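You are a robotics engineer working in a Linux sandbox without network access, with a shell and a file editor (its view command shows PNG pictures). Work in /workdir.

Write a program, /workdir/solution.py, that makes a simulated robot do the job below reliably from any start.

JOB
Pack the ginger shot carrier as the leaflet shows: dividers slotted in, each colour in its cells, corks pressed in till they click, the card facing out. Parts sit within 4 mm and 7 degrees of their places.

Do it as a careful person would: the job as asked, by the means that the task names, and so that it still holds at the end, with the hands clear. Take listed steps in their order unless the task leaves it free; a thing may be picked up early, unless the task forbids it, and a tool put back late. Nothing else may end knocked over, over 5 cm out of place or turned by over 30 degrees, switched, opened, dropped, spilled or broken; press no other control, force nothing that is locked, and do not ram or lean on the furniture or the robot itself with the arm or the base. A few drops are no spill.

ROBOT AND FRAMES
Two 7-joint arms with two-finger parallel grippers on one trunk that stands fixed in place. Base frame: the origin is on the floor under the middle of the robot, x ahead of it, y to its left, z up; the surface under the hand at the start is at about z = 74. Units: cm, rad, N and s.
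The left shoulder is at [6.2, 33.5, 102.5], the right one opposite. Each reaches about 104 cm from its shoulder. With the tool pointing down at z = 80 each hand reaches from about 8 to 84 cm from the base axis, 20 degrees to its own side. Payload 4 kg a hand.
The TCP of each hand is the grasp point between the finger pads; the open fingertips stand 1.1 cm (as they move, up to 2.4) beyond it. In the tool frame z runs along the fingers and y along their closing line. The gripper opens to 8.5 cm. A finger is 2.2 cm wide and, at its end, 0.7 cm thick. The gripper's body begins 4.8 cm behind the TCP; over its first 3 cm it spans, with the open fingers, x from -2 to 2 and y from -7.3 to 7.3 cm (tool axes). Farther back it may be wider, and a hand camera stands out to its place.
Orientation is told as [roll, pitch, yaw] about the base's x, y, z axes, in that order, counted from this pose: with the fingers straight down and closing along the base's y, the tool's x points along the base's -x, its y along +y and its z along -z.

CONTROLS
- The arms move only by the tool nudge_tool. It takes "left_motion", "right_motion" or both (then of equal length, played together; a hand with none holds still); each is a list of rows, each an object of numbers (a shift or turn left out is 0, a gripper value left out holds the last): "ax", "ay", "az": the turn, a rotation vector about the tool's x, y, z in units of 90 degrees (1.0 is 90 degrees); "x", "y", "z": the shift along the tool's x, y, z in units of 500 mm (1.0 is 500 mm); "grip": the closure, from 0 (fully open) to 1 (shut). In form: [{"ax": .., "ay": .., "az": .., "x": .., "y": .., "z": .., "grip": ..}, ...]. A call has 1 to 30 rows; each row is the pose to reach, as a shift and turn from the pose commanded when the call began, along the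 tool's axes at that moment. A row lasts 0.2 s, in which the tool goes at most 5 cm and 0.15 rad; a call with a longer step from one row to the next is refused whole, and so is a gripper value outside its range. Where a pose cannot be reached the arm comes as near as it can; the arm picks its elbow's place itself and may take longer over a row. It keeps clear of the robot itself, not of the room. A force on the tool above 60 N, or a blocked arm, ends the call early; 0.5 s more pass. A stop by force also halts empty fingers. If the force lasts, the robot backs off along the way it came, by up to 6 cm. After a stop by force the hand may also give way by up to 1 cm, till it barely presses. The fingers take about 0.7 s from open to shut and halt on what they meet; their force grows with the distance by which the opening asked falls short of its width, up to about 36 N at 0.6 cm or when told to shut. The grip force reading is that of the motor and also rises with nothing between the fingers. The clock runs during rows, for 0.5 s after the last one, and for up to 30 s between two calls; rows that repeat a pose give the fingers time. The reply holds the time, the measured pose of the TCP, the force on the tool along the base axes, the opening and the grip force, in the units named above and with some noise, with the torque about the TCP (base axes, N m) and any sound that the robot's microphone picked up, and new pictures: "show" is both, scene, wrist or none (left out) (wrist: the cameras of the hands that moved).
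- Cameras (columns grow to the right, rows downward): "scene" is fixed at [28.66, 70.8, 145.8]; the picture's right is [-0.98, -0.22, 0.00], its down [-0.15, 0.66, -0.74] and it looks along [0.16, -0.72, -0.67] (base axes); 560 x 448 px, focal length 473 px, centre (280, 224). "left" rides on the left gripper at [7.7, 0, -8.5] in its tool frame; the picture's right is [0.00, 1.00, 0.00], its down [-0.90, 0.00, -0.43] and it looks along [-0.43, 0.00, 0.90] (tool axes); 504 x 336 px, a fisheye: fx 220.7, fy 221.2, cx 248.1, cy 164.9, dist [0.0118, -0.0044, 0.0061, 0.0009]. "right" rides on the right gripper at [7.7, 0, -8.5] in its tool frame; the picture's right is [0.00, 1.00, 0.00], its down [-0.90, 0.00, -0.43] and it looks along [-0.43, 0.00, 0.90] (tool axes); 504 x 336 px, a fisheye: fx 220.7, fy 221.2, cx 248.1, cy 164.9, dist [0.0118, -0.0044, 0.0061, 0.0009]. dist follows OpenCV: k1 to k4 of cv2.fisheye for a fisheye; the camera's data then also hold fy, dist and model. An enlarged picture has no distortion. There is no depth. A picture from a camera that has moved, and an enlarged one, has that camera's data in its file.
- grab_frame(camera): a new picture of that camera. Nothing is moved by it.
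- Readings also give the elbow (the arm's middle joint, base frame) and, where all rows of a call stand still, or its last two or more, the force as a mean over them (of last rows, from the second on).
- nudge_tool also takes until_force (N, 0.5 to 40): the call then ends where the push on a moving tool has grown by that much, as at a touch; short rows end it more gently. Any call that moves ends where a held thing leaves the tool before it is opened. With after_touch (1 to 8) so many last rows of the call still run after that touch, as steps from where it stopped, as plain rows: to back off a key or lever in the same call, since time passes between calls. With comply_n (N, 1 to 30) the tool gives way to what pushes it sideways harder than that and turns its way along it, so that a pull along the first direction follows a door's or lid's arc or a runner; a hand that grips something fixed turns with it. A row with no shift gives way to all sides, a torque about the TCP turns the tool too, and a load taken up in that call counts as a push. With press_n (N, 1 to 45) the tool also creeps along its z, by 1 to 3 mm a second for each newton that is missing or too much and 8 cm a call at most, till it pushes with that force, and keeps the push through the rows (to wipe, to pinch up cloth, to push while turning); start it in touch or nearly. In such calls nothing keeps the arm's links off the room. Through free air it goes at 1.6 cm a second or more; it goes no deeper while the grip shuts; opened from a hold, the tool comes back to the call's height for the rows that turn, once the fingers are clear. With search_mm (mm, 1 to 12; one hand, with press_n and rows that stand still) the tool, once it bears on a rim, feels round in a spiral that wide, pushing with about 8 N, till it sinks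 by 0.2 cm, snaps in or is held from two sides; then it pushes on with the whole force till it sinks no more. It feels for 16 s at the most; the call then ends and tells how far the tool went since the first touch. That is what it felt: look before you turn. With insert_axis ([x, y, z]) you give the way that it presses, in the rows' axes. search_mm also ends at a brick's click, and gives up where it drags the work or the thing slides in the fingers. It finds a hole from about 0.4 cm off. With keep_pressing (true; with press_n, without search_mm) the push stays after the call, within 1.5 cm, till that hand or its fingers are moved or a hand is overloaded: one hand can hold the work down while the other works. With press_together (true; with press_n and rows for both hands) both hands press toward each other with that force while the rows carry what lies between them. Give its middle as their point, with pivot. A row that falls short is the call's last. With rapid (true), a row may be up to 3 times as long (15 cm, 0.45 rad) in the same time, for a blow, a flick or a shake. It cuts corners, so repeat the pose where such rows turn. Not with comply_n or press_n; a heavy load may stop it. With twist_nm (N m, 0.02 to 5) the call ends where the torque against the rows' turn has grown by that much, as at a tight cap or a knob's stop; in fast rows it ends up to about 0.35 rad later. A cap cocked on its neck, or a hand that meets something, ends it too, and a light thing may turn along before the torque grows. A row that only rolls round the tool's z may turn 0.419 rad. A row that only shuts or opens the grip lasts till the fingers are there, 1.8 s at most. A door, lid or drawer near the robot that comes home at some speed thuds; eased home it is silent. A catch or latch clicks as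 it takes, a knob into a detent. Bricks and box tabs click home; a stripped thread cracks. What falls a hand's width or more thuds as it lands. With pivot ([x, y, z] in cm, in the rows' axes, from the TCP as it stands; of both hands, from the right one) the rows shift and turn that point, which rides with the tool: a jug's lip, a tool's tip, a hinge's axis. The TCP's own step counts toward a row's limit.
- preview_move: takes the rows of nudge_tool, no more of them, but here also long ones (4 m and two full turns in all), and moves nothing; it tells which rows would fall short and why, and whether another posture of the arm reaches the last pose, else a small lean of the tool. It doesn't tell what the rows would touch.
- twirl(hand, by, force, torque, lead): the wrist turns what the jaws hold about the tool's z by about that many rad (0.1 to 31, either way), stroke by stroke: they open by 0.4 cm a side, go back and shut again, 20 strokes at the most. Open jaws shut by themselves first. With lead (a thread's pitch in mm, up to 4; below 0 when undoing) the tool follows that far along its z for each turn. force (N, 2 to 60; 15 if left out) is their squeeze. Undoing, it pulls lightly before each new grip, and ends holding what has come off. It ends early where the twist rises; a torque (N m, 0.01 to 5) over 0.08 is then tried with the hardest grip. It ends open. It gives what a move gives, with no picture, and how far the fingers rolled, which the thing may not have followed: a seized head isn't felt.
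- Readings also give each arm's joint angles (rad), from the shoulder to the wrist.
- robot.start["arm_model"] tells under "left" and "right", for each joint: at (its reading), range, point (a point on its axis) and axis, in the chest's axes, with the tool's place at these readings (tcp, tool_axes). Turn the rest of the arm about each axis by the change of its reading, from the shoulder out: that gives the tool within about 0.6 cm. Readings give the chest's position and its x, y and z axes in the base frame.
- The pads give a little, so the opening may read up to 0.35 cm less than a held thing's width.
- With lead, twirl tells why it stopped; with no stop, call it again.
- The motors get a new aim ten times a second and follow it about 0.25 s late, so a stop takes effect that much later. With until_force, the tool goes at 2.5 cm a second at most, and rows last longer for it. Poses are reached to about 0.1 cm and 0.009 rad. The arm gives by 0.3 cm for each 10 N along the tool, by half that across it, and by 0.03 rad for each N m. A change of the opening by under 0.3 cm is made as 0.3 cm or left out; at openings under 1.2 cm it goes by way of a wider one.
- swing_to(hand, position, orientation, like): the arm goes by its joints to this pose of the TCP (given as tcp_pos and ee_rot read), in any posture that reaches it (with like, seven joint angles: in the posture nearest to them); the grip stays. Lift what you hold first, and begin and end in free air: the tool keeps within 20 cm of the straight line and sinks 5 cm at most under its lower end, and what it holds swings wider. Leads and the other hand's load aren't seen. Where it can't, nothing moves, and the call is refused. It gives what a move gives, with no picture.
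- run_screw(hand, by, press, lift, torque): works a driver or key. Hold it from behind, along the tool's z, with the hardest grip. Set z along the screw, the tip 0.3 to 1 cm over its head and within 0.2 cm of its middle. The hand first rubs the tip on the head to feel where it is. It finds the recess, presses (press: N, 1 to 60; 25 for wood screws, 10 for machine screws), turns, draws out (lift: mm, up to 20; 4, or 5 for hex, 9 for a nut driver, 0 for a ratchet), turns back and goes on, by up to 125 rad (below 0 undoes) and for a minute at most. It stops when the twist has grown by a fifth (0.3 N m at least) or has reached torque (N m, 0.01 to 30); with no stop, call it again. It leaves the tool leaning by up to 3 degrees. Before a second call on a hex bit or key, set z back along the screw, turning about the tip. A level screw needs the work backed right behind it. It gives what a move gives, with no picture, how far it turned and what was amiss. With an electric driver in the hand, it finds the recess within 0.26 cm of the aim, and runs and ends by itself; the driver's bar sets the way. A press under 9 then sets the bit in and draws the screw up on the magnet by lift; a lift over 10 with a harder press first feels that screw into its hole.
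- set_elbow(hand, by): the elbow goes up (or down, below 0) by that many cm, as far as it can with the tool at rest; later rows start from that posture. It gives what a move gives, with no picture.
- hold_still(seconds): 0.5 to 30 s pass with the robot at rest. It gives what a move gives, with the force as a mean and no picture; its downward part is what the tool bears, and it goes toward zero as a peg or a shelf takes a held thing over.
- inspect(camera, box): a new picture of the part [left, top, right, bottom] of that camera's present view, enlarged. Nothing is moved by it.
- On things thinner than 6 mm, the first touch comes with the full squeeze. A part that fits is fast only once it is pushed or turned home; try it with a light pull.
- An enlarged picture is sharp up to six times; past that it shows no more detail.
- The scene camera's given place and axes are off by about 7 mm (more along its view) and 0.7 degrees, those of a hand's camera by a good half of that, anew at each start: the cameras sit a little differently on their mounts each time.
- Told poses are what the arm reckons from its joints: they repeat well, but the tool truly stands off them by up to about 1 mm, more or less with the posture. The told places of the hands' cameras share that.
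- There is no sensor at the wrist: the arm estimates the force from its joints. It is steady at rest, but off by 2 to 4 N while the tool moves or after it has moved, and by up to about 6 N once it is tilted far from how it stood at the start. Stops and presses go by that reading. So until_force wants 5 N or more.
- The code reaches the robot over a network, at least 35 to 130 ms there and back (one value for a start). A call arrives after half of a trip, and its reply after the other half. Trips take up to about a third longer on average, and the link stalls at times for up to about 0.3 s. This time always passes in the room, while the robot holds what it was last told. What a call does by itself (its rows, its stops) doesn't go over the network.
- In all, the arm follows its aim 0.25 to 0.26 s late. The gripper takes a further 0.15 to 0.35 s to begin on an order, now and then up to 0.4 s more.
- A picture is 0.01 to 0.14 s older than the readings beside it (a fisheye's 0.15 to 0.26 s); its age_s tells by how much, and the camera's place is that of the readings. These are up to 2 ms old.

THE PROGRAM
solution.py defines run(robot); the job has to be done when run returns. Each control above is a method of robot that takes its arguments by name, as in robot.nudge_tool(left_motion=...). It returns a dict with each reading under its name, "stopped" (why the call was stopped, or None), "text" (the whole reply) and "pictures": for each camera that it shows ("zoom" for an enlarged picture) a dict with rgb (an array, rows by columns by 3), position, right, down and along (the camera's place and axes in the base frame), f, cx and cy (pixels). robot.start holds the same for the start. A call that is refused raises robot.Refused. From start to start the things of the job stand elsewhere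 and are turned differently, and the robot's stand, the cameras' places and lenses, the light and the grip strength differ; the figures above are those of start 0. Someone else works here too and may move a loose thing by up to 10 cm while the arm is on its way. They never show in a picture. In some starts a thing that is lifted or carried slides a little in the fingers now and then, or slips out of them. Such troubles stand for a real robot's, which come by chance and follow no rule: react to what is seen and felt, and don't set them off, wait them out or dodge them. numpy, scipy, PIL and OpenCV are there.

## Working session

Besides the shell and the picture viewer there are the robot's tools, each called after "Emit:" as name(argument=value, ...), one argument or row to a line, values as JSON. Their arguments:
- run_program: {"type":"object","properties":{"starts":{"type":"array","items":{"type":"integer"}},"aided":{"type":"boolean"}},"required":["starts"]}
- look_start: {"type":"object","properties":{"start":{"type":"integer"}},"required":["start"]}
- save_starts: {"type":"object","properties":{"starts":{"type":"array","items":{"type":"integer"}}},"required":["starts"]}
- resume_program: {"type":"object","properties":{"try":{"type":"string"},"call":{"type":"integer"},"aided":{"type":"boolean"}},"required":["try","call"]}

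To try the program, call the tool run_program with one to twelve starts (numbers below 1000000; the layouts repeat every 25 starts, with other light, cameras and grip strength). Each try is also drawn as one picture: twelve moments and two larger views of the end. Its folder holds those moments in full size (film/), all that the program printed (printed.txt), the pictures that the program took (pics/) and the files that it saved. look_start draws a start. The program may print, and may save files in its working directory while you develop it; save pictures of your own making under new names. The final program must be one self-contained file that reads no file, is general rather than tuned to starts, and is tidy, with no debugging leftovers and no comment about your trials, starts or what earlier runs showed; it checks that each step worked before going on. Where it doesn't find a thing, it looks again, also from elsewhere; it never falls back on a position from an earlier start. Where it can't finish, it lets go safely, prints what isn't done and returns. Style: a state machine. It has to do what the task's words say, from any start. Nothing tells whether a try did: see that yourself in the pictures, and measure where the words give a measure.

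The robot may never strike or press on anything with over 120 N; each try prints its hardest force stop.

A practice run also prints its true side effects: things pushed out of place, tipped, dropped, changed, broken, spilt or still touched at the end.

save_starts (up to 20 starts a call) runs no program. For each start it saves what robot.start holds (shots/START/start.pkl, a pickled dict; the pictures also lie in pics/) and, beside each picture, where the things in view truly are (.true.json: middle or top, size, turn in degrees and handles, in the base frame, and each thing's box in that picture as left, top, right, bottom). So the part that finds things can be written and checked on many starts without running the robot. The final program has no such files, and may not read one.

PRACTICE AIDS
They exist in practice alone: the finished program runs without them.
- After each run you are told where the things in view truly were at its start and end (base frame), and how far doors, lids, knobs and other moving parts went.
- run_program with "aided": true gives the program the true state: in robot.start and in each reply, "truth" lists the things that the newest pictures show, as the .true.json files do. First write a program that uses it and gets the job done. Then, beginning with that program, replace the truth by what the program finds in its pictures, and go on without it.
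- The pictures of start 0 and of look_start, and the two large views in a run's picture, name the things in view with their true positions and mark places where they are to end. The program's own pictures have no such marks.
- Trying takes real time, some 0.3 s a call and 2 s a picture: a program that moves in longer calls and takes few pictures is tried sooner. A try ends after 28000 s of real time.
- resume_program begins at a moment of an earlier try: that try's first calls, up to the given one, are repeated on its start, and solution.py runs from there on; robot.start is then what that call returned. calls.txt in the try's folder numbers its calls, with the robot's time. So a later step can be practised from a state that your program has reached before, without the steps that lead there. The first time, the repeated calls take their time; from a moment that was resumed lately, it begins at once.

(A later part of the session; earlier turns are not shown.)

```bash
cd /workdir/dev; cat src/e_scene.py src/f_plan.py
```

```text
# ---------------------------------------------------------------------------- scene

STOCK = {SHORT: 2, HANDLE: 1, CARD: 1, GINGER: 2, TURMERIC: 2, BEETROOT: 2, CORK: 6}
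SURE = {SHORT: 0.5, HANDLE: 0.45, CARD: 0.45, GINGER: 0.35, TURMERIC: 0.35, BEETROOT: 0.35, CORK: 0.55}
CORK_ON_RIMS = 1.06                                # a cork's tilt on the rims of its cap and plug
FLAT = [1, 1, 0.01, 1e-3, 1e-3, 0.1]               # spreads for `fit`: a part on a known level
FREE = [1, 1, 0.3, 0.1, 0.1, 0.3]                  # a part that may lean


def find_crate(views, table_height):
    """The crate: a reddish block on the pale board, borne out by its edges."""
    spots = ground_grid((28, 72), (-30, 30), 1.0) + (table_height + 1) * Z
    sides = np.array([(a, b, 0) for a in (-1, 0, 1) for b in (-1, 0, 1) if a or b])
    inner, outer = sides * (CRATE_X - 1.5, CRATE_Y - 1.5, 0) + 3 * Z, sides * (CRATE_X + 3, CRATE_Y + 3, 0) + 3 * Z
    guesses = []
    for yaw in np.linspace(-0.6, 0.6, 13):
        spin = turn(yaw * Z)
        scores = scan(views, spots, inner @ spin.T, outer @ spin.T, (1, -1, -0.3))[0].clip(max=0.25).mean(1)
        guesses += [(scores[i], spots[i], yaw) for i in itertools.islice(peaks(spots, scores, 0.03, 3), 2)]
    guesses.sort(key=lambda guess: -guess[0])
    fits = [fit(Part(CRATE, placed(spot, yaw)), views, [2, 2, 1, 1e-4, 1e-4, 0.2], 2.0, finest=0.4)
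            for _, spot, yaw in guesses[:8]]
    return max((part for part in fits if part.match > 0.5), key=lambda part: part.match, default=None)


def hue_of(bottle, views):
    """The hue of a bottle's most colourful spots, in degrees."""
    points = bottle.frame(rings((0.6, 5.0), (0.6, 6.0), (0.6, 7.0), count=6))
    samples = np.vstack([view.sample(view.project(points)[None], 1.5)[0][view.shows(points)] for view in views])
    samples = samples[np.argsort(np.ptp(samples, axis=1))[len(samples) // 2:]]
    red, green, blue = np.exp(samples.T)
    hue = np.degrees(np.median(np.arctan2(np.sqrt(3) * (green - blue), 2 * red - green - blue)))
    return hue


def colour_of(bottle, views):
    hue = hue_of(bottle, views)
    return GINGER if hue > 40.5 else TURMERIC if hue > 18 else BEETROOT


class Scene:
    """What is known of the bench: the kit, the leaflet, and the loose and the packed parts."""

    def __init__(self, crate):
        self.crate, self.leaflet = crate, None
        self.loose, self.packed = [], []

    def parts(self, without=None):
        """Everything that may hide something from a camera."""
        parts = [self.crate, self.leaflet, Part(FITTINGS, self.crate.frame), *self.loose, *self.packed]
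        return [part for part in parts if part not in (None, without)]

    def solids(self, without=None):
        """Everything that a hand must keep off, with the wall and what lies past the table's ends."""
        room = [TABLE, BOARD, RACK, box((48, 60), (-120, 120), (-1, 150))]
        room += [box((-22, 48), (s * 64, s * 120), (-1, 26)) for s in SIGNS]
        return ([solid.within(self.crate.frame) for solid in room]
                + [solid for part in self.parts(without) for solid in part.solids])

    def ground(self, points):
        """The height of the table or the board under the points."""
        local = self.crate.frame.inverse()(points)
        return self.crate.frame.p[2] - (np.abs(local[..., :2]) > BOARD.half[:2]).any(-1)

    def missing(self, shape):
        return STOCK[shape] - sum(part.shape is shape for part in self.loose + self.packed)

    def views_of(self, part, views, count=4):
        """The views that show most of a part, largest first."""
        points = part.frame(part.shape.hulls[0][::3])
        others = [other for other in self.parts(part) if other.shape in (LEAFLET, HANDLE)]
        shares = [view.shows(points, [s for other in others for s in other.solids]).mean() for view in views]
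        rated = [(share * view.scale(part.middle), view) for share, view in zip(shares, views) if share > 0.5]
        return [view for _, view in sorted(rated, key=lambda pair: -pair[0])[:count]]

    def refit(self, part, views, spread=FLAT, reach=0.7, **options):
        return fit(part, views, spread, reach, self.parts(part), **options)

    def find_leaflet(self, views):
        """The leaflet: a white sheet that leans back from the table."""
        spots = self.crate.frame(ground_grid((16, 42), (-30, 30), 1.0) - Z)
        across, up = np.linspace(-19, 19, 7)[:, None] * Y, np.array([2, 5, 9])[:, None] * LEAFLET_LEAN
        inner = np.vstack([across + 0.8 * LEAFLET_LEAN, up + 20 * Y, up - 20 * Y])
        outer = np.vstack([across - 1.2 * X, up + 22.3 * Y, up - 22.3 * Y])
        guesses = []
        for yaw in self.crate.frame.yaw + np.linspace(-0.5, 0.5, 17):
            spin = turn(yaw * Z)
            scores = scan(views, spots, inner @ spin.T, outer @ spin.T, LEAFLET.tint)[0].clip(max=0.25).mean(1)
            guesses.append((scores.max(), Part(LEAFLET, placed(spots[scores.argmax()] + 0.4 * Z, yaw))))
        found = fit(max(guesses, key=lambda guess: guess[0])[1], views, [2, 2, 0.3, 1e-3, 0.05, 0.1], 1.5, finest=0.2)
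        self.leaflet = found if found.match > 0.5 else self.leaflet

    def drop_absent(self, views):
        """Forget the loose parts that are no longer where they were."""
        for part in list(self.loose):
            near = self.views_of(part, views)
            if len(near) > 1:
                found = self.refit(part, near)
                part.frame, part.match = found.frame, found.match
                if found.match < SURE[part.shape]:
                    self.loose.remove(part)

    def take_stock(self, views, barren=()):
        """Find the parts that are missing, except near the barren spots."""
        self.find_plates(views)
        searches = [(TURMERIC, (GINGER, TURMERIC)), (BEETROOT, (BEETROOT,)), (CORK, (CORK,))]
        for lying, (model, kinds) in itertools.product((False, True), searches):
            if any(self.missing(kind) > 0 for kind in kinds):
                self.find_round(views, model, kinds, lying, barren)

    def is_free(self, part):
        return all(np.linalg.norm(part.middle - other.middle) > 2.2 for other in self.loose + self.packed)

    def find_plates(self, views):
        """Look in each stand for the dividers and the card."""
        for stand in STANDS:
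            foot = self.crate.frame @ Frame(stand.frame.p * (1, 1, 0))
            guesses = [Part(shape, foot) for shape in PLATES if self.missing(shape) > 0]
            fits = [self.refit(guess, near, reach=0.5) for guess in guesses
                    if self.is_free(guess) and (near := self.views_of(guess, views))]
            best = max(fits, key=lambda part: part.match, default=None)
            if best and best.match > SURE[best.shape]:
                self.loose.append(best)

    def find_round(self, views, model, kinds, lying, barren):
        """Find missing bottles or corks: blobs of the model's tint that its outline fits."""
        heights, radii = ((1.9, 1.1), (1.0, 2.2)) if model is CORK else ((2.0,) if lying else (6.0,), (0.5, 3.2))
        spots = self.crate.frame(ground_grid((-22, 38), (-60, 60), 0.5))
        for spot in barren:
            spots = spots[np.linalg.norm((spots - spot)[:, :2], axis=1) > 3]
        spots[:, 2] = self.ground(spots)
        scores = np.max([np.sort(scan(views, spots, *(rings((radius, height), count=8) for radius in radii),
                                      model.tint, self.parts())[0], axis=1)[:, 2] for height in heights], axis=0)
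        for blob in itertools.islice(peaks(spots, scores, 0.05, 2.0), 10 if lying else 24):
            part = self.identify(model, spots[blob], views, lying)
            if part and part.shape in kinds and self.missing(part.shape) > 0:
                self.loose.append(part)
            if all(self.missing(kind) <= 0 for kind in kinds):
                return

    def identify(self, model, spot, views, lying):
        """The bottle or cork that stands, or else lies, at a spot, if the views bear one out."""
        upright = resting(model, spot)
        views = self.views_of(upright, views)
        if len(views) < 2 or not self.is_free(upright):
            return None
        guesses = [upright]
        if model is CORK:
            guesses.append(resting(model, spot, tilt=np.pi))
            if RACK.within(self.crate.frame).distance(spot[None])[0] < 0.1:
                guesses.append(resting(model, spot + (2 * RACK.half[2] - PLUG_LENGTH) * Z))
        if lying:
            guesses += [resting(model, spot, yaw, tilt) for yaw in np.linspace(0, 2 * np.pi, 12, endpoint=False)
                        for tilt in ((np.pi / 2, CORK_ON_RIMS) if model is CORK else (np.pi / 2,))]
        reach = 0.9 if model is CORK else 2.0
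        rough = [self.refit(guess, views[:3], [1, 1, 1e-3, 1e-3, 1e-3, 0.3], reach, finest=0.3) for guess in guesses]
        rough.sort(key=lambda part: -part.evidence)
        fits = [self.refit(part, views, FREE, 0.4) for part in rough[:4]]
        fits = [part for part, guess in zip(fits, rough) if abs(part.lowest - guess.lowest) < 0.45]
        best = max(fits, key=lambda part: part.evidence, default=None)
        if not best or best.match < SURE[model] + (0 if lying else 0.15) or not self.is_free(best):
            return None
        if not lying and best.frame.tilt > 0.12:
            return None
        if min(best.frame.tilt, np.pi - best.frame.tilt) < 0.12:
            level = placed(best.frame.p, tilt=np.pi * round(best.frame.tilt / np.pi))
            best = self.refit(replace(best, frame=level), views, [1, 1, 0.3, 1e-3, 1e-3, 1e-3], 0.2)
        best.shape = CORK if model is CORK else colour_of(best, views)
        best.studied = not lying
        return best


def resting(shape, spot, yaw=0.0, tilt=0.0, turned=None):
    """A part with its middle over a spot and its lowest point on it."""
    part = Part(shape, placed((0, 0, 0), yaw, tilt) if turned is None else Frame(R=turned))
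    part.frame = part.frame.shifted(spot - np.r_[part.middle[:2], part.lowest])
    return part


# ---------------------------------------------------------------------------- planning

STEEPEST = 1.0            # the most that a hand leans near the table
HOVER = 6.0               # how far above its grasp a hand stops to look
YAW_CHANGES = np.array(sorted(np.arange(-5, 7) * np.pi / 6, key=abs))


def hand_balls(opening):
    """Balls (x, y, z, radius) in the tool's frame that cover the hand, the bulky parts with room to spare."""
    tip, half = fingertip(opening), opening / 2
    finger = [(x, half + out, tip - up, radius) for up, out, radius, width in (
        (0.35, 0.35, 0.36, 0.8), (1.0, 0.42, 0.43, 0.75), (1.8, 0.55, 0.56, 0.6), (2.6, 0.7, 0.7, 0.5),
        (3.4, 0.8, 0.8, 0.4), (4.3, 1.6, 1.0, 0.5), (5.2, 2.2, 1.05, 0.7), (5.2, 0.6, 1.0, 1.0))
        for x in (-width, 0, width)]
    finger += [(x, y, z, 1.3) for x in (-0.8, 0.8) for z in (-4.6, -6.2, -7.8)
               for y in (1.0, 3.0, 5.0 + opening / 7.5)]
    body = [(0, 0, z, 4.3) for z in range(-11, -18, -3)] + [(0, 0, z, 5.5) for z in range(-22, -35, -4)]
    body += [(8.2, 0, -9.9, 2.4), (5.5, 0, -11.5, 2.2)] + [(-4.6, y, z, 1.9) for y in (-1, 1) for z in (-9.3, -11.7)]
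    body += [(x, y, -15.4, 2.6) for x in (4.5, 6.8) for y in (-3.2, 0, 3.2)]
    return np.array(finger + [(x, -y, z, r) for x, y, z, r in finger] + body)


def held_balls(shape, hold):
    """Points on a held part, as balls in the tool's frame."""
    points = np.vstack([along_lines(hull, np.roll(hull, -1, axis=0), 1.5)[0] for hull in shape.hulls])
    return np.c_[hold(points), np.zeros(len(points))]


def clearance(balls, poses, solids, enough=3.0):
    """The least gap between the solids and the balls, which ride on the tool through the poses."""
    centres = np.vstack([tool_frame(pose)(balls[:, :3]) for pose in poses])
    return gap_between(centres, np.tile(balls[:, 3], len(poses)), solids, enough)


def gap_between(centres, radii, solids, enough=3.0):
    for solid in solids:
        near = np.linalg.norm(centres - solid.frame.p, axis=1) - radii < np.linalg.norm(solid.half) + enough
        if near.any():
            enough = min(enough, (solid.distance(centres[near]) - radii[near]).min())
    return enough


@dataclass
class Grasp:
    hold: Frame           # the part's frame in the tool's
    pose: np.ndarray
    width: float
    opening: float
    cost: float

    @property
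    def release(self):
        return min(self.opening, self.width + 0.9)


@dataclass
class Plan:
    arm: Arm
    part: Part
    grasp: Grasp
    goal: Frame           # where the part is to be let go
    goal_yaw: float       # of the hand, with its winding
    packs: bool           # whether the goal is the part's place in the crate


def signed_tilt(frame, yaw):
    """How far a frame's z leans toward the direction `yaw`."""
    return np.arctan2(frame.R[:2, 2] @ (np.cos(yaw), np.sin(yaw)), frame.R[2, 2])


def grasps(part, ground, pitches):
    """Ways to take a part with the fingers closing level: plates by their faces, the others across their axis."""
    frame, axis = part.frame, part.frame.R[:, 2]
    if part.shape in PLATES:
        yaws = frame.yaw + np.array([-np.pi / 2, np.pi / 2])
        top, width = part.shape.hulls[0].max(0)[2], 2 * part.shape.hulls[0].max(0)[0]
        depth, best, shifts = {SHORT: (2.2, 0, (0, -1.5, 1.5, 3, -3)), HANDLE: (2.2, -1.5, (-1.5, -3, 0, 3)),
                               CARD: (0.9, 0, (0, -1.5, 1.5))}[part.shape]
        holds = [(frame((0, 0, top)), shift, depth, width, width + spare, abs(shift - best) / 3 + 0.3 * (spare < 1))
                 for shift in shifts for spare in (1.6, 0.9)]
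    else:
        standing = abs(axis[2]) > 0.995
        yaws = (np.linspace(0, 2 * np.pi, 24, endpoint=False) if standing
                else np.arctan2(axis[1], axis[0]) + np.array([0, np.pi]))
        height, depth, width = ((1.9, 0.65, 2 * CAP_RADIUS) if part.shape is CORK
                                else (8.5, 0.9, 2 * NECK_RADIUS) if axis[2] > 0.9 and max(map(abs, pitches)) < 0.1
                                else (8.8, 0.7, 2 * NECK_RADIUS) if axis[2] > 0.9 else (4.2, 0.9, 2 * BOTTLE_RADIUS))
        holds = [(frame(height * Z), 0, depth, width, width + spare, 0.3 * (spare < 1)) for spare in (1.6, 0.9)]
    for yaw, pitch, (contact, shift, depth, width, opening, cost) in itertools.product(yaws, pitches, holds):
        pose = np.r_[contact, 0, pitch, yaw]
        tool = tool_frame(pose).R
        pose[:3] += shift * np.array([np.cos(yaw), np.sin(yaw), 0]) + (depth - fingertip(width)) * tool[:, 2]
        pose[2] += max(0, ground + 0.22 - (contact[2] - depth * np.cos(pitch) - 1.1 * abs(np.sin(pitch))))
        yield Grasp(tool_frame(pose).inverse() @ frame, pose, width, opening, cost + abs(pitch))


class Planner:
    """Finds grasps and routes that keep the hand and the arm clear of the scene."""

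    def __init__(self, arms):
        self.arms, self.scene = arms, None
        self.robot_solids = {arm: [] for arm in arms}
        for arm in arms:
            parked = PARK_POSE * arm.mirror
            _, _, points = arm.chain.forward(np.array(PARK_POSTURE))
            column = rod(points[1] - 30 * Z, points[1], 6.5)
            body = [rod(points[1], points[3], 9), rod(points[3], points[5], 9), rod(points[5], parked[:3] + 8 * Z, 11)]
            for other in arms:
                self.robot_solids[other] += [column] + body * (other is not arm)

    def solids(self, arm, without=None):
        return self.robot_solids[arm] + (self.scene.solids(without) if self.scene else [])

    def route(self, start, goal, balls, solids):
        """Waypoints straight up, across and straight down.

        The way across lies above the height of a bottle, since loose things may have been moved.
        """
        if np.linalg.norm((goal - start)[:2]) < 1.5 and np.abs(goal - start)[3:].max() < 0.15:
            return [goal]
        floor = self.scene.crate.frame.p[2] + BOTTLE_HEIGHT + 1 if self.scene else 0
        ends = [moved(pose, max(0, floor - (tool_frame(pose)(balls[:, :3])[:, 2] - balls[:, 3]).min()) * Z)
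                for pose in (start, goal)]
        for height in min(ends[0][2], ends[1][2]) + np.arange(0, 36, 2.0):
            up, over = (moved(pose, max(0, height - pose[2]) * Z) for pose in ends)
            if clearance(balls, [up, *steps(up, over, 2.0)], solids, 1.3) > 1.2:
                return [up] * int(up[2] > start[2]) + [over] + [goal] * int(over[2] > goal[2])
        return None

    def follow(self, arm, joints, waypoints, solids):
        """The arm's joints at the end of the waypoints; None if it can't follow them or its forearm isn't clear."""
        forearm = []
        for start, goal in zip(waypoints, waypoints[1:]):
            for pose in steps(start, goal, 7.0, 0.25):
                joints = arm.chain.track(joints, tool_frame(pose))
                if joints is None:
                    return None
                forearm.append(np.linspace(*arm.chain.forward(joints)[2][[3, 5]], 5))
        centres = np.vstack(forearm)
        return joints if gap_between(centres, np.full(len(centres), 6.0), solids, 1.0) > 0 else None

    def travel(self, arm, start, joints, goal, balls, solids, beyond=()):
        """Waypoints to a pose, in whichever winding of the wrist gets there and on by the shifts `beyond`."""
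        change = wrap(goal[5] - start[5])
        for yaw in start[5] + np.array([change, change - 2 * np.pi * np.sign(change)]):
            if abs(joints[6] - arm.mirror[5] * (yaw - start[5])) > 4.2:
                continue
            wound = np.r_[goal[:5], yaw]
            waypoints = self.route(start, wound, balls, solids)
            if waypoints is None:
                continue
            end = self.follow(arm, joints, [start, *waypoints, *(moved(wound, shift) for shift in beyond)], solids)
            if end is not None:
                return waypoints, end
        return None, None

    def clear_grasps(self, arm, part, pitches, yaw_now):
        """The grasps that the hand can come down to, the best first."""
        solids, rated = self.solids(arm, part), []
        solids = [solid for solid in solids if solid.distance(part.middle[None])[0] < 45]
        for grasp in grasps(part, float(self.scene.ground(part.middle)), pitches):
            balls = hand_balls(grasp.opening)
            gap = clearance(balls, [grasp.pose], solids, 1.5)
            if gap > 0.12:
                grasp.cost += 0.4 * (1.5 - gap) ** 2 + 0.05 * abs(wrap(grasp.pose[5] - yaw_now))
                rated.append(grasp)
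        for grasp in sorted(rated, key=lambda grasp: grasp.cost):
            way_down = [moved(grasp.pose, height * Z) for height in np.arange(1, 14, 1.5)]
            if clearance(hand_balls(grasp.opening), way_down, solids, 0.2) > 0.12:
                yield grasp

    def reach(self, arm, start, joints, grasp):
        """The grasp as the wrist winds to it, and the joints there; None if it is out of reach."""
        waypoints, joints = self.travel(arm, start, joints, moved(grasp.pose, HOVER * Z),
                                        hand_balls(grasp.opening), self.solids(arm), [-HOVER * Z])
        return waypoints and (replace(grasp, pose=np.r_[grasp.pose[:5], waypoints[-1][5]]), joints)

    def deliver(self, arm, part, grasp, joints, goal, rise):
        """The hand's pose and the joints with the part at a goal; None if there is no clear way."""
        solids = self.solids(arm, part)
        pose = tool_pose(goal @ grasp.hold.inverse())
        way_down = [moved(pose, height * Z) for height in np.arange(0, rise + 8, 1.5)]
        if clearance(hand_balls(grasp.release), way_down, solids, 0.2) < 0.05:
            return None
        balls = np.vstack([hand_balls(grasp.width), held_balls(part.shape, grasp.hold)])
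        waypoints, joints = self.travel(arm, grasp.pose, joints, moved(pose, rise * Z), balls, solids,
                                        [-rise * Z, 4 * Z])
        return waypoints and (moved(waypoints[-1], (4 - rise) * Z), joints)

    def packing(self, arm, part, place):
        """A plan that takes a standing part to its place in the crate."""
        target = self.scene.crate.frame @ place.frame.shifted(place.drop * Z)
        for pitches in ((0,), (-0.3, 0.3, -0.55, 0.55)):
            for grasp in itertools.islice(self.clear_grasps(arm, part, pitches, arm.aim[5]), 14):
                reached = self.reach(arm, arm.aim, arm.joints, grasp)
                if not reached:
                    continue
                grasp, joints = reached
                if part.shape in PLATES:
                    goals = [target] + [target @ placed((0, 0, 0), np.pi)] * (part.shape is not CARD)
                    goals.sort(key=lambda goal: abs(wrap(goal.yaw - part.frame.yaw)))
                else:
                    outward = self.scene.crate.frame.yaw + np.pi * (place.frame.p[0] > 0)
                    goals = [Frame(target.p, self.righted(grasp, yaw, 0.0)[0]) for yaw in (outward, outward + np.pi)]
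                for goal in goals:
                    if end := self.deliver(arm, part, grasp, joints, goal, place.rise):
                        return Plan(arm, part, grasp, goal, end[0][5], True)
        return None

    @staticmethod
    def righted(grasp, yaw, tilt):
        """A held part's axes with the hand at a yaw and pitched till the part has that tilt; and that pitch."""
        now = signed_tilt(tool_frame(grasp.pose) @ grasp.hold, grasp.pose[5])
        pitch = min((grasp.pose[4] + wrap(s * tilt - now) for s in SIGNS), key=abs)
        return tool_frame(np.array([0, 0, 0, 0, pitch, yaw])).R @ grasp.hold.R, pitch

    def free_spots(self, arm, part, away_from=None):
        """Spots on the board with room round them and handy for the arm, the best first."""
        scene = self.scene
        spots = scene.crate.frame(ground_grid((-15, 11), (-36, 37), 2.0))
        room = np.min([solid.distance(spots + 0.7 * Z) for other in scene.parts(part) for solid in other.solids]
                      + [RACK.within(scene.crate.frame).distance(spots)], axis=0)
        if away_from is not None:
            room = np.minimum(room, np.linalg.norm((spots - away_from)[:, :2], axis=1) - 6)
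        span = np.linalg.norm((spots - arm.chain.points[1])[:, :2], axis=1)
        scores = (np.minimum(room, 11) - 0.4 * np.maximum(np.abs(span - 44) - 6, 0)
                  - 0.08 * np.linalg.norm(spots - part.middle, axis=1))
        scores[room < part.radius * (part.frame.tilt > 0.5) + 3.5] = -np.inf
        return [spots[i] for i in itertools.islice(peaks(spots, scores, -99, 5.0), 8)]

    def setting_down(self, arm, part, tilt, away_from=None):
        """A plan that sets a bottle or cork on a free spot with the given tilt, from where it can be taken on."""
        spots = self.free_spots(arm, part, away_from)
        for grasp in itertools.islice(self.turning_grasps(arm, part, tilt, arm.aim[5]), 8):
            reached = self.reach(arm, arm.aim, arm.joints, grasp)
            if not reached:
                continue
            grasp, joints = reached
            for spot, change in itertools.product(spots, YAW_CHANGES):
                laid = resting(part.shape, spot + 0.05 * Z, turned=self.righted(grasp, grasp.pose[5] + change, tilt)[0])
                end = self.deliver(arm, part, grasp, joints, laid.frame, 2.0)
                if end and (tilt < 0.1 or self.can_turn(arm, part, laid, *end)):
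                    return Plan(arm, part, grasp, laid.frame, end[0][5], False)
        return None

    def turning_grasps(self, arm, part, tilt, yaw_now):
        """The clear grasps from which the hand can bring a part to a tilt without leaning too far."""
        half = abs(part.frame.tilt - tilt) / 2
        pitches = sorted({round(s * half + extra, 2) for s in SIGNS for extra in (0, -0.2, 0.2, -0.45, 0.45)})
        rated = [(max(abs(grasp.pose[4]), abs(self.righted(grasp, 0, tilt)[1])), grasp) for grasp in
                 self.clear_grasps(arm, part, [pitch for pitch in pitches if abs(pitch) <= STEEPEST], yaw_now)]
        rated.sort(key=lambda pair: 3 * pair[0] + pair[1].cost - abs(pair[1].pose[4]))
        return [grasp for lean, grasp in rated if lean <= STEEPEST]

    def can_turn(self, arm, part, laid, pose, joints):
        """Whether the part, once it lies so, can be taken for its next turn toward upright."""
        kept, part.frame = part.frame, laid.frame
        options = self.turning_grasps(arm, part, next_tilt(part), pose[5])[:3]
        possible = any(self.reach(arm, pose, joints, grasp) for grasp in options)
        part.frame = kept
        return possible


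def next_tilt(part):
    """An upside-down part is first laid on its side; any other is stood up at once."""
    return np.pi / 2 if part.frame.tilt > 2.0 else 0.0
```

```bash
cd /workdir/dev; cat src/g_job.py
```

```text
# ---------------------------------------------------------------------------- the job

SURVEY_HEIGHT = 30.0      # of the hand over the board: above the leaflet and all else
ENTRY_GAP = 0.5           # a part is lined up this far above where it enters
IN_HAND = [0.4, 0.1, 0.4, 0.005, 0.1, 0.005]      # spreads for `fit` along the tool's axes
CALIBRATION_SIGHTS = [    # the left hand's yaw, pitch and roll, and how far it stands to its own side
    (0.1, 0, 0, 24), (0.1, 0, 0.25, 0), (0.1, -0.3, -0.2, 0), (0.3, 0, 0, -15), (1.57, 0.1, 0, 0),
    (3.1, -0.1, 0, 0), (3.1, 0, 0, 24)]
SLIPPED = "the held thing left"


@dataclass(eq=False)
class Place:
    shape: Shape
    frame: Frame              # of the packed part, in the crate's axes
    depth: float              # how far the part goes in
    seat: "Place" = None      # a cork's bottle
    drop: float = 0.0         # the part is let go this far above its place
    part: Part = None
    tries: int = 0

    @property
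    def rise(self):
        return self.depth - self.drop + (2.0 if self.seat else ENTRY_GAP + 0.5)


def leaflet_places():
    """The places in the leaflet's order. Ginger stands on the left, seen from the card's side."""
    floor = CRATE_FLOOR * Z
    shorts = [Place(SHORT, placed(floor + s * CELL / 2 * Y, np.pi / 2), CRATE_TOP - CRATE_FLOOR) for s in SIGNS]
    bottles = [Place(shape, Frame(floor + CELL * (row * X + column * Y)), SHORT_HEIGHT)
               for shape, column in zip(BOTTLES, (1, 0, -1)) for row in (0.5, -0.5)]
    corks = [Place(CORK, bottle.frame.shifted((BOTTLE_HEIGHT - PLUG_LENGTH) * Z), PLUG_LENGTH, bottle)
             for bottle in bottles]
    card = Place(CARD, Frame((HOLDER_X, 0, HOLDER_LEDGE)), HOLDER_TOP - HOLDER_LEDGE, drop=1.75)
    return [*shorts, Place(HANDLE, Frame(floor), SHORT_HEIGHT), *bottles, *corks, card]


class State(enum.Enum):
    FIND_CRATE = enum.auto()
    SURVEY = enum.auto()
    SEARCH = enum.auto()
    STUDY = enum.auto()
    CHOOSE = enum.auto()
    GRASP = enum.auto()
    CARRY = enum.auto()
    SET_DOWN = enum.auto()
    INSERT = enum.auto()
    CHECK = enum.auto()
    FINISH = enum.auto()
    DONE = enum.auto()


class Slipped(Exception):
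    """The held part has left the fingers."""


class Packer:
    """The state machine: each state is a method of its name that returns the next state."""

    def __init__(self, robot):
        readings = dict(robot.start)
        self.robot = robot
        self.arms = [Arm(robot, side, readings) for side in ("left", "right")]
        self.planner = Planner(self.arms)
        self.places = leaflet_places()
        self.scene = None
        self.busy = None          # the arm that isn't parked
        self.plan = None
        self.hold = None          # the held part's frame in the tool's
        self.views, self.barren = [], []      # the last survey or search, and the spots ruled out in it
        self.lost_at = None
        self.surveys = 0

    def run(self):
        state = State.FIND_CRATE
        while state is not State.DONE:
            try:
                state = getattr(self, state.name.lower())()
            except Slipped:
                state = self.after_slip()

    @property
    def place(self):
        return next((place for place in self.places if not place.part), None)

    # ---- moving

    def park(self, arm):
        """Take an arm out of the way, and put its elbow back up."""
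        parked = PARK_POSE * arm.mirror
        waypoints, _ = self.planner.travel(arm, arm.aim, arm.joints, parked, hand_balls(arm.opening),
                                           self.planner.solids(arm))
        stop = arm.move(*waypoints or [moved(arm.aim, max(parked[2] - arm.aim[2], 0) * Z)])
        if stop or np.abs(wrap(arm.joints - PARK_POSTURE)).max() > 0.5:
            arm.reset_posture()
        self.busy = None

    def go(self, arm, pose, beyond=(), opening=None):
        """Travel to a pose by a clear route, if there is one that lets the arm go on by the shifts `beyond`."""
        part = self.plan.part if self.hold else None
        balls = hand_balls(opening or arm.opening)
        if part:
            balls = np.vstack([balls, held_balls(part.shape, self.hold)])
        waypoints, _ = self.planner.travel(arm, arm.aim, arm.joints, pose, balls,
                                           self.planner.solids(arm, part), beyond)
        if not waypoints:
            return False
        if self.busy not in (arm, None):
            self.park(self.busy)
        self.busy = arm
        if len(waypoints) > 1 and np.allclose(waypoints[0][:2], arm.aim[:2]):
            self.checked(arm.move(waypoints.pop(0), stride=2.0 if part else 4.8))
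        return not self.checked(arm.move(*waypoints, opening=opening, stride=3.5 if part else 4.8, settle=True))

    def checked(self, stop):
        """The reason for a stop, unless it is that the held part is gone."""
        if self.hold and (SLIPPED in (stop or "") or self.plan.arm.opening < self.plan.grasp.width / 2 - 0.2):
            raise Slipped
        return stop

    def arms_for(self, point):
        return sorted(self.arms, key=lambda arm: np.linalg.norm(point - arm.chain.points[1]) - 8 * (arm is self.busy))

    def sight(self, arm, poses, target, radius):
        """A picture of a target from the first of the poses that the arm can get to, or None."""
        for pose in poses:
            way_down = [moved(pose, height * Z) for height in range(0, 16, 2)]
            if clearance(hand_balls(arm.opening), way_down, self.planner.solids(arm)) > 1.5 and self.go(arm, pose):
                return arm.look(target, radius)
        return None

    def look_round(self, target, radius, distance):
        """Pictures of a spot from several sides."""
        for arm, farther in itertools.product(self.arms_for(target), (0, 7)):
            views = [self.sight(arm, [arm.sight_pose(target, distance + farther, yaw, pitch, roll)
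                                      for yaw in arm.aim[5] + YAW_CHANGES], target, radius)
                     for pitch, roll in ((0.1, 0.3), (0.1, -0.3), (-0.35, 0))]
            views = [view for view in views if view]
            if len(views) > 1:
                return views
        return []

    # ---- finding things

    def find_crate(self):
        """Find the crate, and calibrate each hand's camera on it."""
        table_height = 74.0
        for arm in self.arms:
            arm.move(moved(arm.aim, max(PARK_POSE[2] - arm.aim[2], 0) * Z))
        for arm in sorted(self.arms, key=lambda arm: -abs(arm.aim[1])):
            arm.reset_posture()
        crate, views = None, []
        for arm, (x, y) in itertools.product(self.arms, ((48, 20), (48, -2), (60, 10), (36, 10))):
            if not crate and self.go(arm, np.array([x, y, PARK_POSE[2], 0, 0, np.pi / 2]) * arm.mirror):
                views.append(arm.look(np.array([x, 0, table_height]), 28))
                crate = find_crate(views, table_height) if len(views) > 1 else None
        if not crate:
            return State.FINISH
        left, right = self.arms
        crate = self.calibrate(left, crate)
        right.offset = self.calibrate(right, crate).frame.p - crate.frame.p
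        right.aim = moved(right.aim, -right.offset)
        self.scene = self.planner.scene = Scene(crate)
        return State.SURVEY

    def calibrate(self, arm, crate):
        """Fit the crate and the mounting of the arm's camera to pictures from several sides."""
        middle, side = crate.frame(3 * Z), arm.mirror[5]
        views = [self.sight(arm, [moved(arm.sight_pose(middle, 26, side * yaw, pitch, side * roll), side * shift * Y)
                                  for shift in (aside, aside + 5)], middle, 11.5)
                 for yaw, pitch, roll, aside in CALIBRATION_SIGHTS]
        views = [view for view in views if view]
        for reach in (1.5, 0.2):
            crate = fit(crate, views, [2, 2, 1, 1e-4, 1e-4, 0.1], reach, calibrate=True)
        return crate

    def survey(self):
        """Look over the whole table, each time from other places."""
        origin, views = self.scene.crate.frame, []
        yaw, shift = np.pi / 2 + (0, -1.0, 1.0)[self.surveys % 3], (0, 7, -4)[self.surveys % 3]
        for arm in sorted(self.arms, key=lambda arm: arm is not self.busy):
            for index, across in enumerate((-2, 12, 26, 40, 54)):
                row = origin((0, arm.mirror[1] * (across + shift), 0))
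                stations = [np.array([x, row[1] + 3 * arm.mirror[1], row[2] + SURVEY_HEIGHT, 0, 0, yaw * arm.mirror[5]])
                            for x in ((46, 38), (58, 52, 44))[index % 2]]
                if any(self.go(arm, station) for station in stations):
                    views += [arm.look(row + ahead * X, 17) for ahead in (-5, 20)]
        self.surveys += 1
        if not self.scene.leaflet:
            self.scene.find_leaflet(views)
        self.scene.drop_absent(views)
        self.views, self.barren = views, []
        return State.STUDY

    def search(self):
        """Look round the spot where a part was lost."""
        self.views, self.barren = self.look_round(self.lost_at, 16, 30), []
        self.scene.drop_absent(self.views)
        return State.STUDY

    def study(self):
        """Take stock, and look closely at one part that seems not to stand upright."""
        scene = self.scene
        scene.take_stock(self.views, self.barren)
        doubtful = [part for part in scene.loose if not part.studied]
        if not doubtful:
            complete = all(scene.missing(shape) <= 0 for shape in STOCK)
            self.surveys *= not complete
            return State.CHOOSE if complete or self.surveys >= 3 else State.SURVEY
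        spot = doubtful[0].middle
        views = self.look_round(spot, doubtful[0].radius + 4, 21)
        scene.loose = [part for part in scene.loose if part.studied]
        scene.take_stock(views)
        for part in scene.loose:
            part.studied |= np.linalg.norm(part.middle - spot) < part.radius + 2
        self.barren.append(spot)
        return State.STUDY

    def lose(self, part):
        """Give a part up as gone from where it was."""
        self.scene.loose = [other for other in self.scene.loose if other is not part]
        self.lost_at = part.middle
        self.lost_at[2] = self.scene.ground(self.lost_at) + 2
        return State.SEARCH

    def after_slip(self):
        arm, part = self.plan.arm, self.plan.part
        print(f"The {part.shape.name} slipped out of the fingers.")
        part.frame, self.hold = arm.frame @ self.hold, None
        arm.move(moved(arm.aim, 8 * Z))
        return self.lose(part)

    # ---- packing

    def choose(self):
        """Plan how to fill the next place: at once, or by first turning or moving a part."""
        place = self.place
        if not place or place.tries >= 12:
            return State.FINISH
        place.tries += 1
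        for _ in range(2):
            self.plan = next((plan for plan in self.plans_for(place) if plan), None)
            if self.plan:
                return State.GRASP
            if self.busy:
                self.park(self.busy)
        return State.SURVEY if place.tries < 3 else State.FINISH

    def plans_for(self, place):
        """Plans toward filling a place, the most direct first; None for each that doesn't work out."""
        planner, scene = self.planner, self.scene
        parts = [part for part in scene.loose if part.shape is place.shape]
        parts.sort(key=lambda part: np.linalg.norm(part.middle - scene.crate.middle))
        pairs = [(arm, part) for part in parts for arm in self.arms_for(part.middle)]
        yield from (planner.packing(arm, part, place) for arm, part in pairs if part.frame.tilt < 0.3)
        if place.shape in PLATES:
            return
        yield from (planner.setting_down(arm, part, next_tilt(part)) for arm, part in pairs)
        neighbours = [(np.linalg.norm(other.middle - part.middle), other, part) for part in parts
                      for other in scene.loose if other is not part and other.shape not in PLATES]
        for distance, other, part in sorted(neighbours, key=lambda entry: entry[0]):
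            if distance < 14:
                yield from (planner.setting_down(arm, other, next_tilt(other), part.middle)
                            for arm in self.arms_for(other.middle))

    def grasp(self):
        """Come down round the part, looking twice that it is still there, and close the fingers."""
        arm, part, grasp = self.plan.arm, self.plan.part, self.plan.grasp
        if not self.go(arm, moved(grasp.pose, HOVER * Z), [-HOVER * Z], grasp.opening):
            self.park(arm)
            return State.CHOOSE
        hover = arm.aim.copy()
        pose = moved(hover, grasp.pose[:3] - hover[:3])
        for guards in ({"until_force": 6}, {}):
            seen = self.scene.refit(part, [arm.look(part.middle, part.radius + 1.5)])
            shift = seen.middle - part.middle
            if seen.match < SURE[part.shape] or np.linalg.norm(shift) > 0.8:
                arm.move(hover)
                return self.lose(part)
            part.frame = seen.frame if part.frame.tilt % np.pi > 0.1 else part.frame.shifted(shift)
            pose = moved(pose, shift)
            if arm.move(pose, settle=True, **guards):
                arm.move(hover)
                return self.lose(part)
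        arm.grip(0)
        if not -0.45 < arm.opening - grasp.width < 0.3 or arm.opening < 0.05:
            arm.grip(grasp.opening)
            arm.move(hover)
            return self.lose(part)
        self.hold = arm.frame.inverse() @ part.frame
        self.hold = self.hold.shifted(-self.hold(part.shape.hulls[0].mean(0))[1] * Y)
        return State.CARRY

    def carry(self):
        plan, arm = self.plan, self.plan.arm
        rise = self.place.rise if plan.packs else 2.0
        pose = tool_pose(plan.goal.shifted(rise * Z) @ self.hold.inverse(), plan.goal_yaw)
        if not self.go(arm, pose, [-rise * Z]):
            return State.FINISH
        return State.INSERT if plan.packs else State.SET_DOWN

    def held(self, views, reach=0.5):
        """Measure how the part sits in the fingers; says whether the views bear that out."""
        part, tool = self.plan.part, views[0].tool
        part.frame = tool @ self.hold
        seen = self.scene.refit(part, views, IN_HAND, reach, axes=tool.R, finest=0.06)
        if seen.match > SURE[part.shape]:
            self.hold, part.frame = tool.inverse() @ seen.frame, seen.frame
        return seen.match > SURE[part.shape]

    def release(self, lift):
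        arm, part = self.plan.arm, self.plan.part
        part.frame, self.hold = arm.frame @ self.hold, None
        arm.grip(self.plan.grasp.release)
        arm.move(moved(arm.aim, lift * Z), stride=2.0, settle=True)

    def set_down(self):
        """Lower the part onto the board at the planned tilt and let go."""
        plan, arm, part = self.plan, self.plan.arm, self.plan.part
        self.held([arm.look(arm.frame(self.hold.p), part.radius + 2)])
        grasp = replace(plan.grasp, hold=self.hold, pose=arm.aim)
        goal = Part(part.shape, plan.goal)
        turned = self.planner.righted(grasp, arm.aim[5], plan.goal.tilt)[0]
        laid = resting(part.shape, np.r_[goal.middle[:2], goal.lowest], turned=turned)
        pose = tool_pose(laid.frame @ self.hold.inverse(), arm.aim[5])
        self.checked(arm.move(moved(pose, 0.6 * Z), stride=1.0))
        self.checked(arm.move(moved(pose, -0.15 * Z), stride=0.15, until_force=5))
        self.release(HOVER)
        part.frame = laid.frame
        seen = self.scene.refit(part, [arm.look(part.middle, part.radius + 1.5)])
        part.frame = seen.frame
        return State.CHOOSE if seen.match > SURE[part.shape] + 0.1 else self.lose(part)

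    def seated_frame(self, views):
        """Where the held part belongs, as these views have it."""
        place, part = self.place, self.plan.part
        if place.seat:
            bottle = self.scene.refit(place.seat.part, views, [0.3, 0.3, 0.02, 1e-3, 1e-3, 1e-3], 0.4)
            spot = bottle.frame((BOTTLE_HEIGHT - PLUG_LENGTH) * Z)
        else:
            crate = self.scene.refit(self.scene.crate, views, [0.2, 0.2, 0.02, 1e-4, 1e-4, 0.005], 0.2, finest=0.06)
            spot = crate.frame(place.frame.p)
            if part.shape in PLATES:
                target = crate.frame @ place.frame
                return target @ placed((0, 0, 0), np.pi * (abs(wrap(target.yaw - part.frame.yaw)) > np.pi / 2))
        return Frame(spot, turn(np.cross(part.frame.R[:, 2], Z)) @ part.frame.R)

    def look_at_work(self):
        """Pictures of the held part and what lies under it; of a plate, also of its nearer corner."""
        arm, shape = self.plan.arm, self.plan.part.shape
        frame = arm.frame @ self.hold
        if shape not in PLATES:
            return [arm.look(frame(Z), 4 if shape is CORK else 7)]
        corner = max(shape.hulls[0][shape.hulls[0][:, 2] == 0], key=lambda point: self.hold(point)[0])
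        return [arm.look(frame(corner), 3), arm.look(frame(2 * Z), 12)]

    def line_up(self, height):
        """Bring the held part over its place; gives the hand's height with the part seated."""
        arm = self.plan.arm
        tolerance = 0.025 if self.place.shape in PLATES else 0.07
        for look in range(3):
            views = self.look_at_work()
            self.held(views, 0.5 if look == 0 else 0.25)
            seated = tool_pose(self.seated_frame(views) @ self.hold.inverse(), arm.aim[5])
            goal = moved(seated, height * Z)
            error = tool_frame(goal)(self.hold.p) - arm.frame(self.hold.p)
            if look and np.abs(error[:2]).max() < 1.5 * tolerance and abs(goal[5] - arm.pose[5]) < tolerance / 6:
                break
            self.checked(arm.home_in(goal, self.hold.p, tolerance))
        return seated[2]

    def insert(self):
        """Line the part up, lower it by feel, and let go once it is seated."""
        arm, place, part = self.plan.arm, self.place, self.plan.part
        for _ in range(6):
            seated = self.line_up(place.depth + (1.5 if place.seat else ENTRY_GAP))
            above = arm.aim.copy()
            if self.push_home(seated):
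                self.release(HOVER)
                return State.CHECK
            self.checked(arm.move(moved(above, 0.5 * Z), stride=1.0, settle=True))
        return State.FINISH

    def sink_to(self, height, force, stride=0.5):
        """Lower the hand to a height; says whether it got there without a push of that force."""
        arm = self.plan.arm
        return not self.checked(arm.move(np.r_[arm.pose[:2], height, arm.pose[3:]], stride=stride, until_force=force))

    def push_home(self, height):
        """Lower the lined-up part till the hand is at that height; says whether it is then seated."""
        arm, place, part = self.plan.arm, self.place, self.plan.part
        if place.shape is CORK:
            self.sink_to(height + 0.9, 8)
            reply = arm.press(28)
            return "click" in reply["text"] or arm.pose[2] < height + 0.1
        if place.shape in PLATES:
            entry = height + (place.depth if place.shape is CARD else CRATE_TOP - CRATE_FLOOR)
            if not self.sink_to(entry - 0.9, 6, 0.15):
                return False
            before = self.hold
            self.held(self.look_at_work(), 0.6)
            change = before.inverse() @ self.hold
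            if np.linalg.norm(turn_vector(change.R)) > 0.05 or np.linalg.norm(change.p) > 0.4:
                return False
            if place.shape is CARD:
                return True
        if not self.sink_to(height + 0.4, 10):
            return False
        self.sink_to(height - 0.2, 6, 0.15)
        return True

    def check(self):
        """See that the part sits in its place."""
        arm, place, part = self.plan.arm, self.place, self.plan.part
        nominal = self.scene.crate.frame @ place.frame
        part.frame = Frame(part.frame.p * (1, 1, 0) + nominal.p[2] * Z, nominal.R)
        seen = self.scene.refit(part, [arm.look(part.middle, part.radius + 1.5)], [0.3, 0.3, 0.3, 0.02, 0.02, 0.02], 0.4)
        self.scene.loose.remove(part)
        self.scene.packed.append(part)
        place.part = part
        return State.CHOOSE

    def finish(self):
        """Let go, take the hands clear and say how the job stands."""
        if self.hold:
            self.release(HOVER)
        if self.busy:
            self.park(self.busy)
        undone = [place.shape.name for place in self.places if not place.part]
        print("Not packed: " + ", ".join(undone) if undone else "The carrier is packed.")
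        return State.DONE


def run(robot):
    Packer(robot).run()
```

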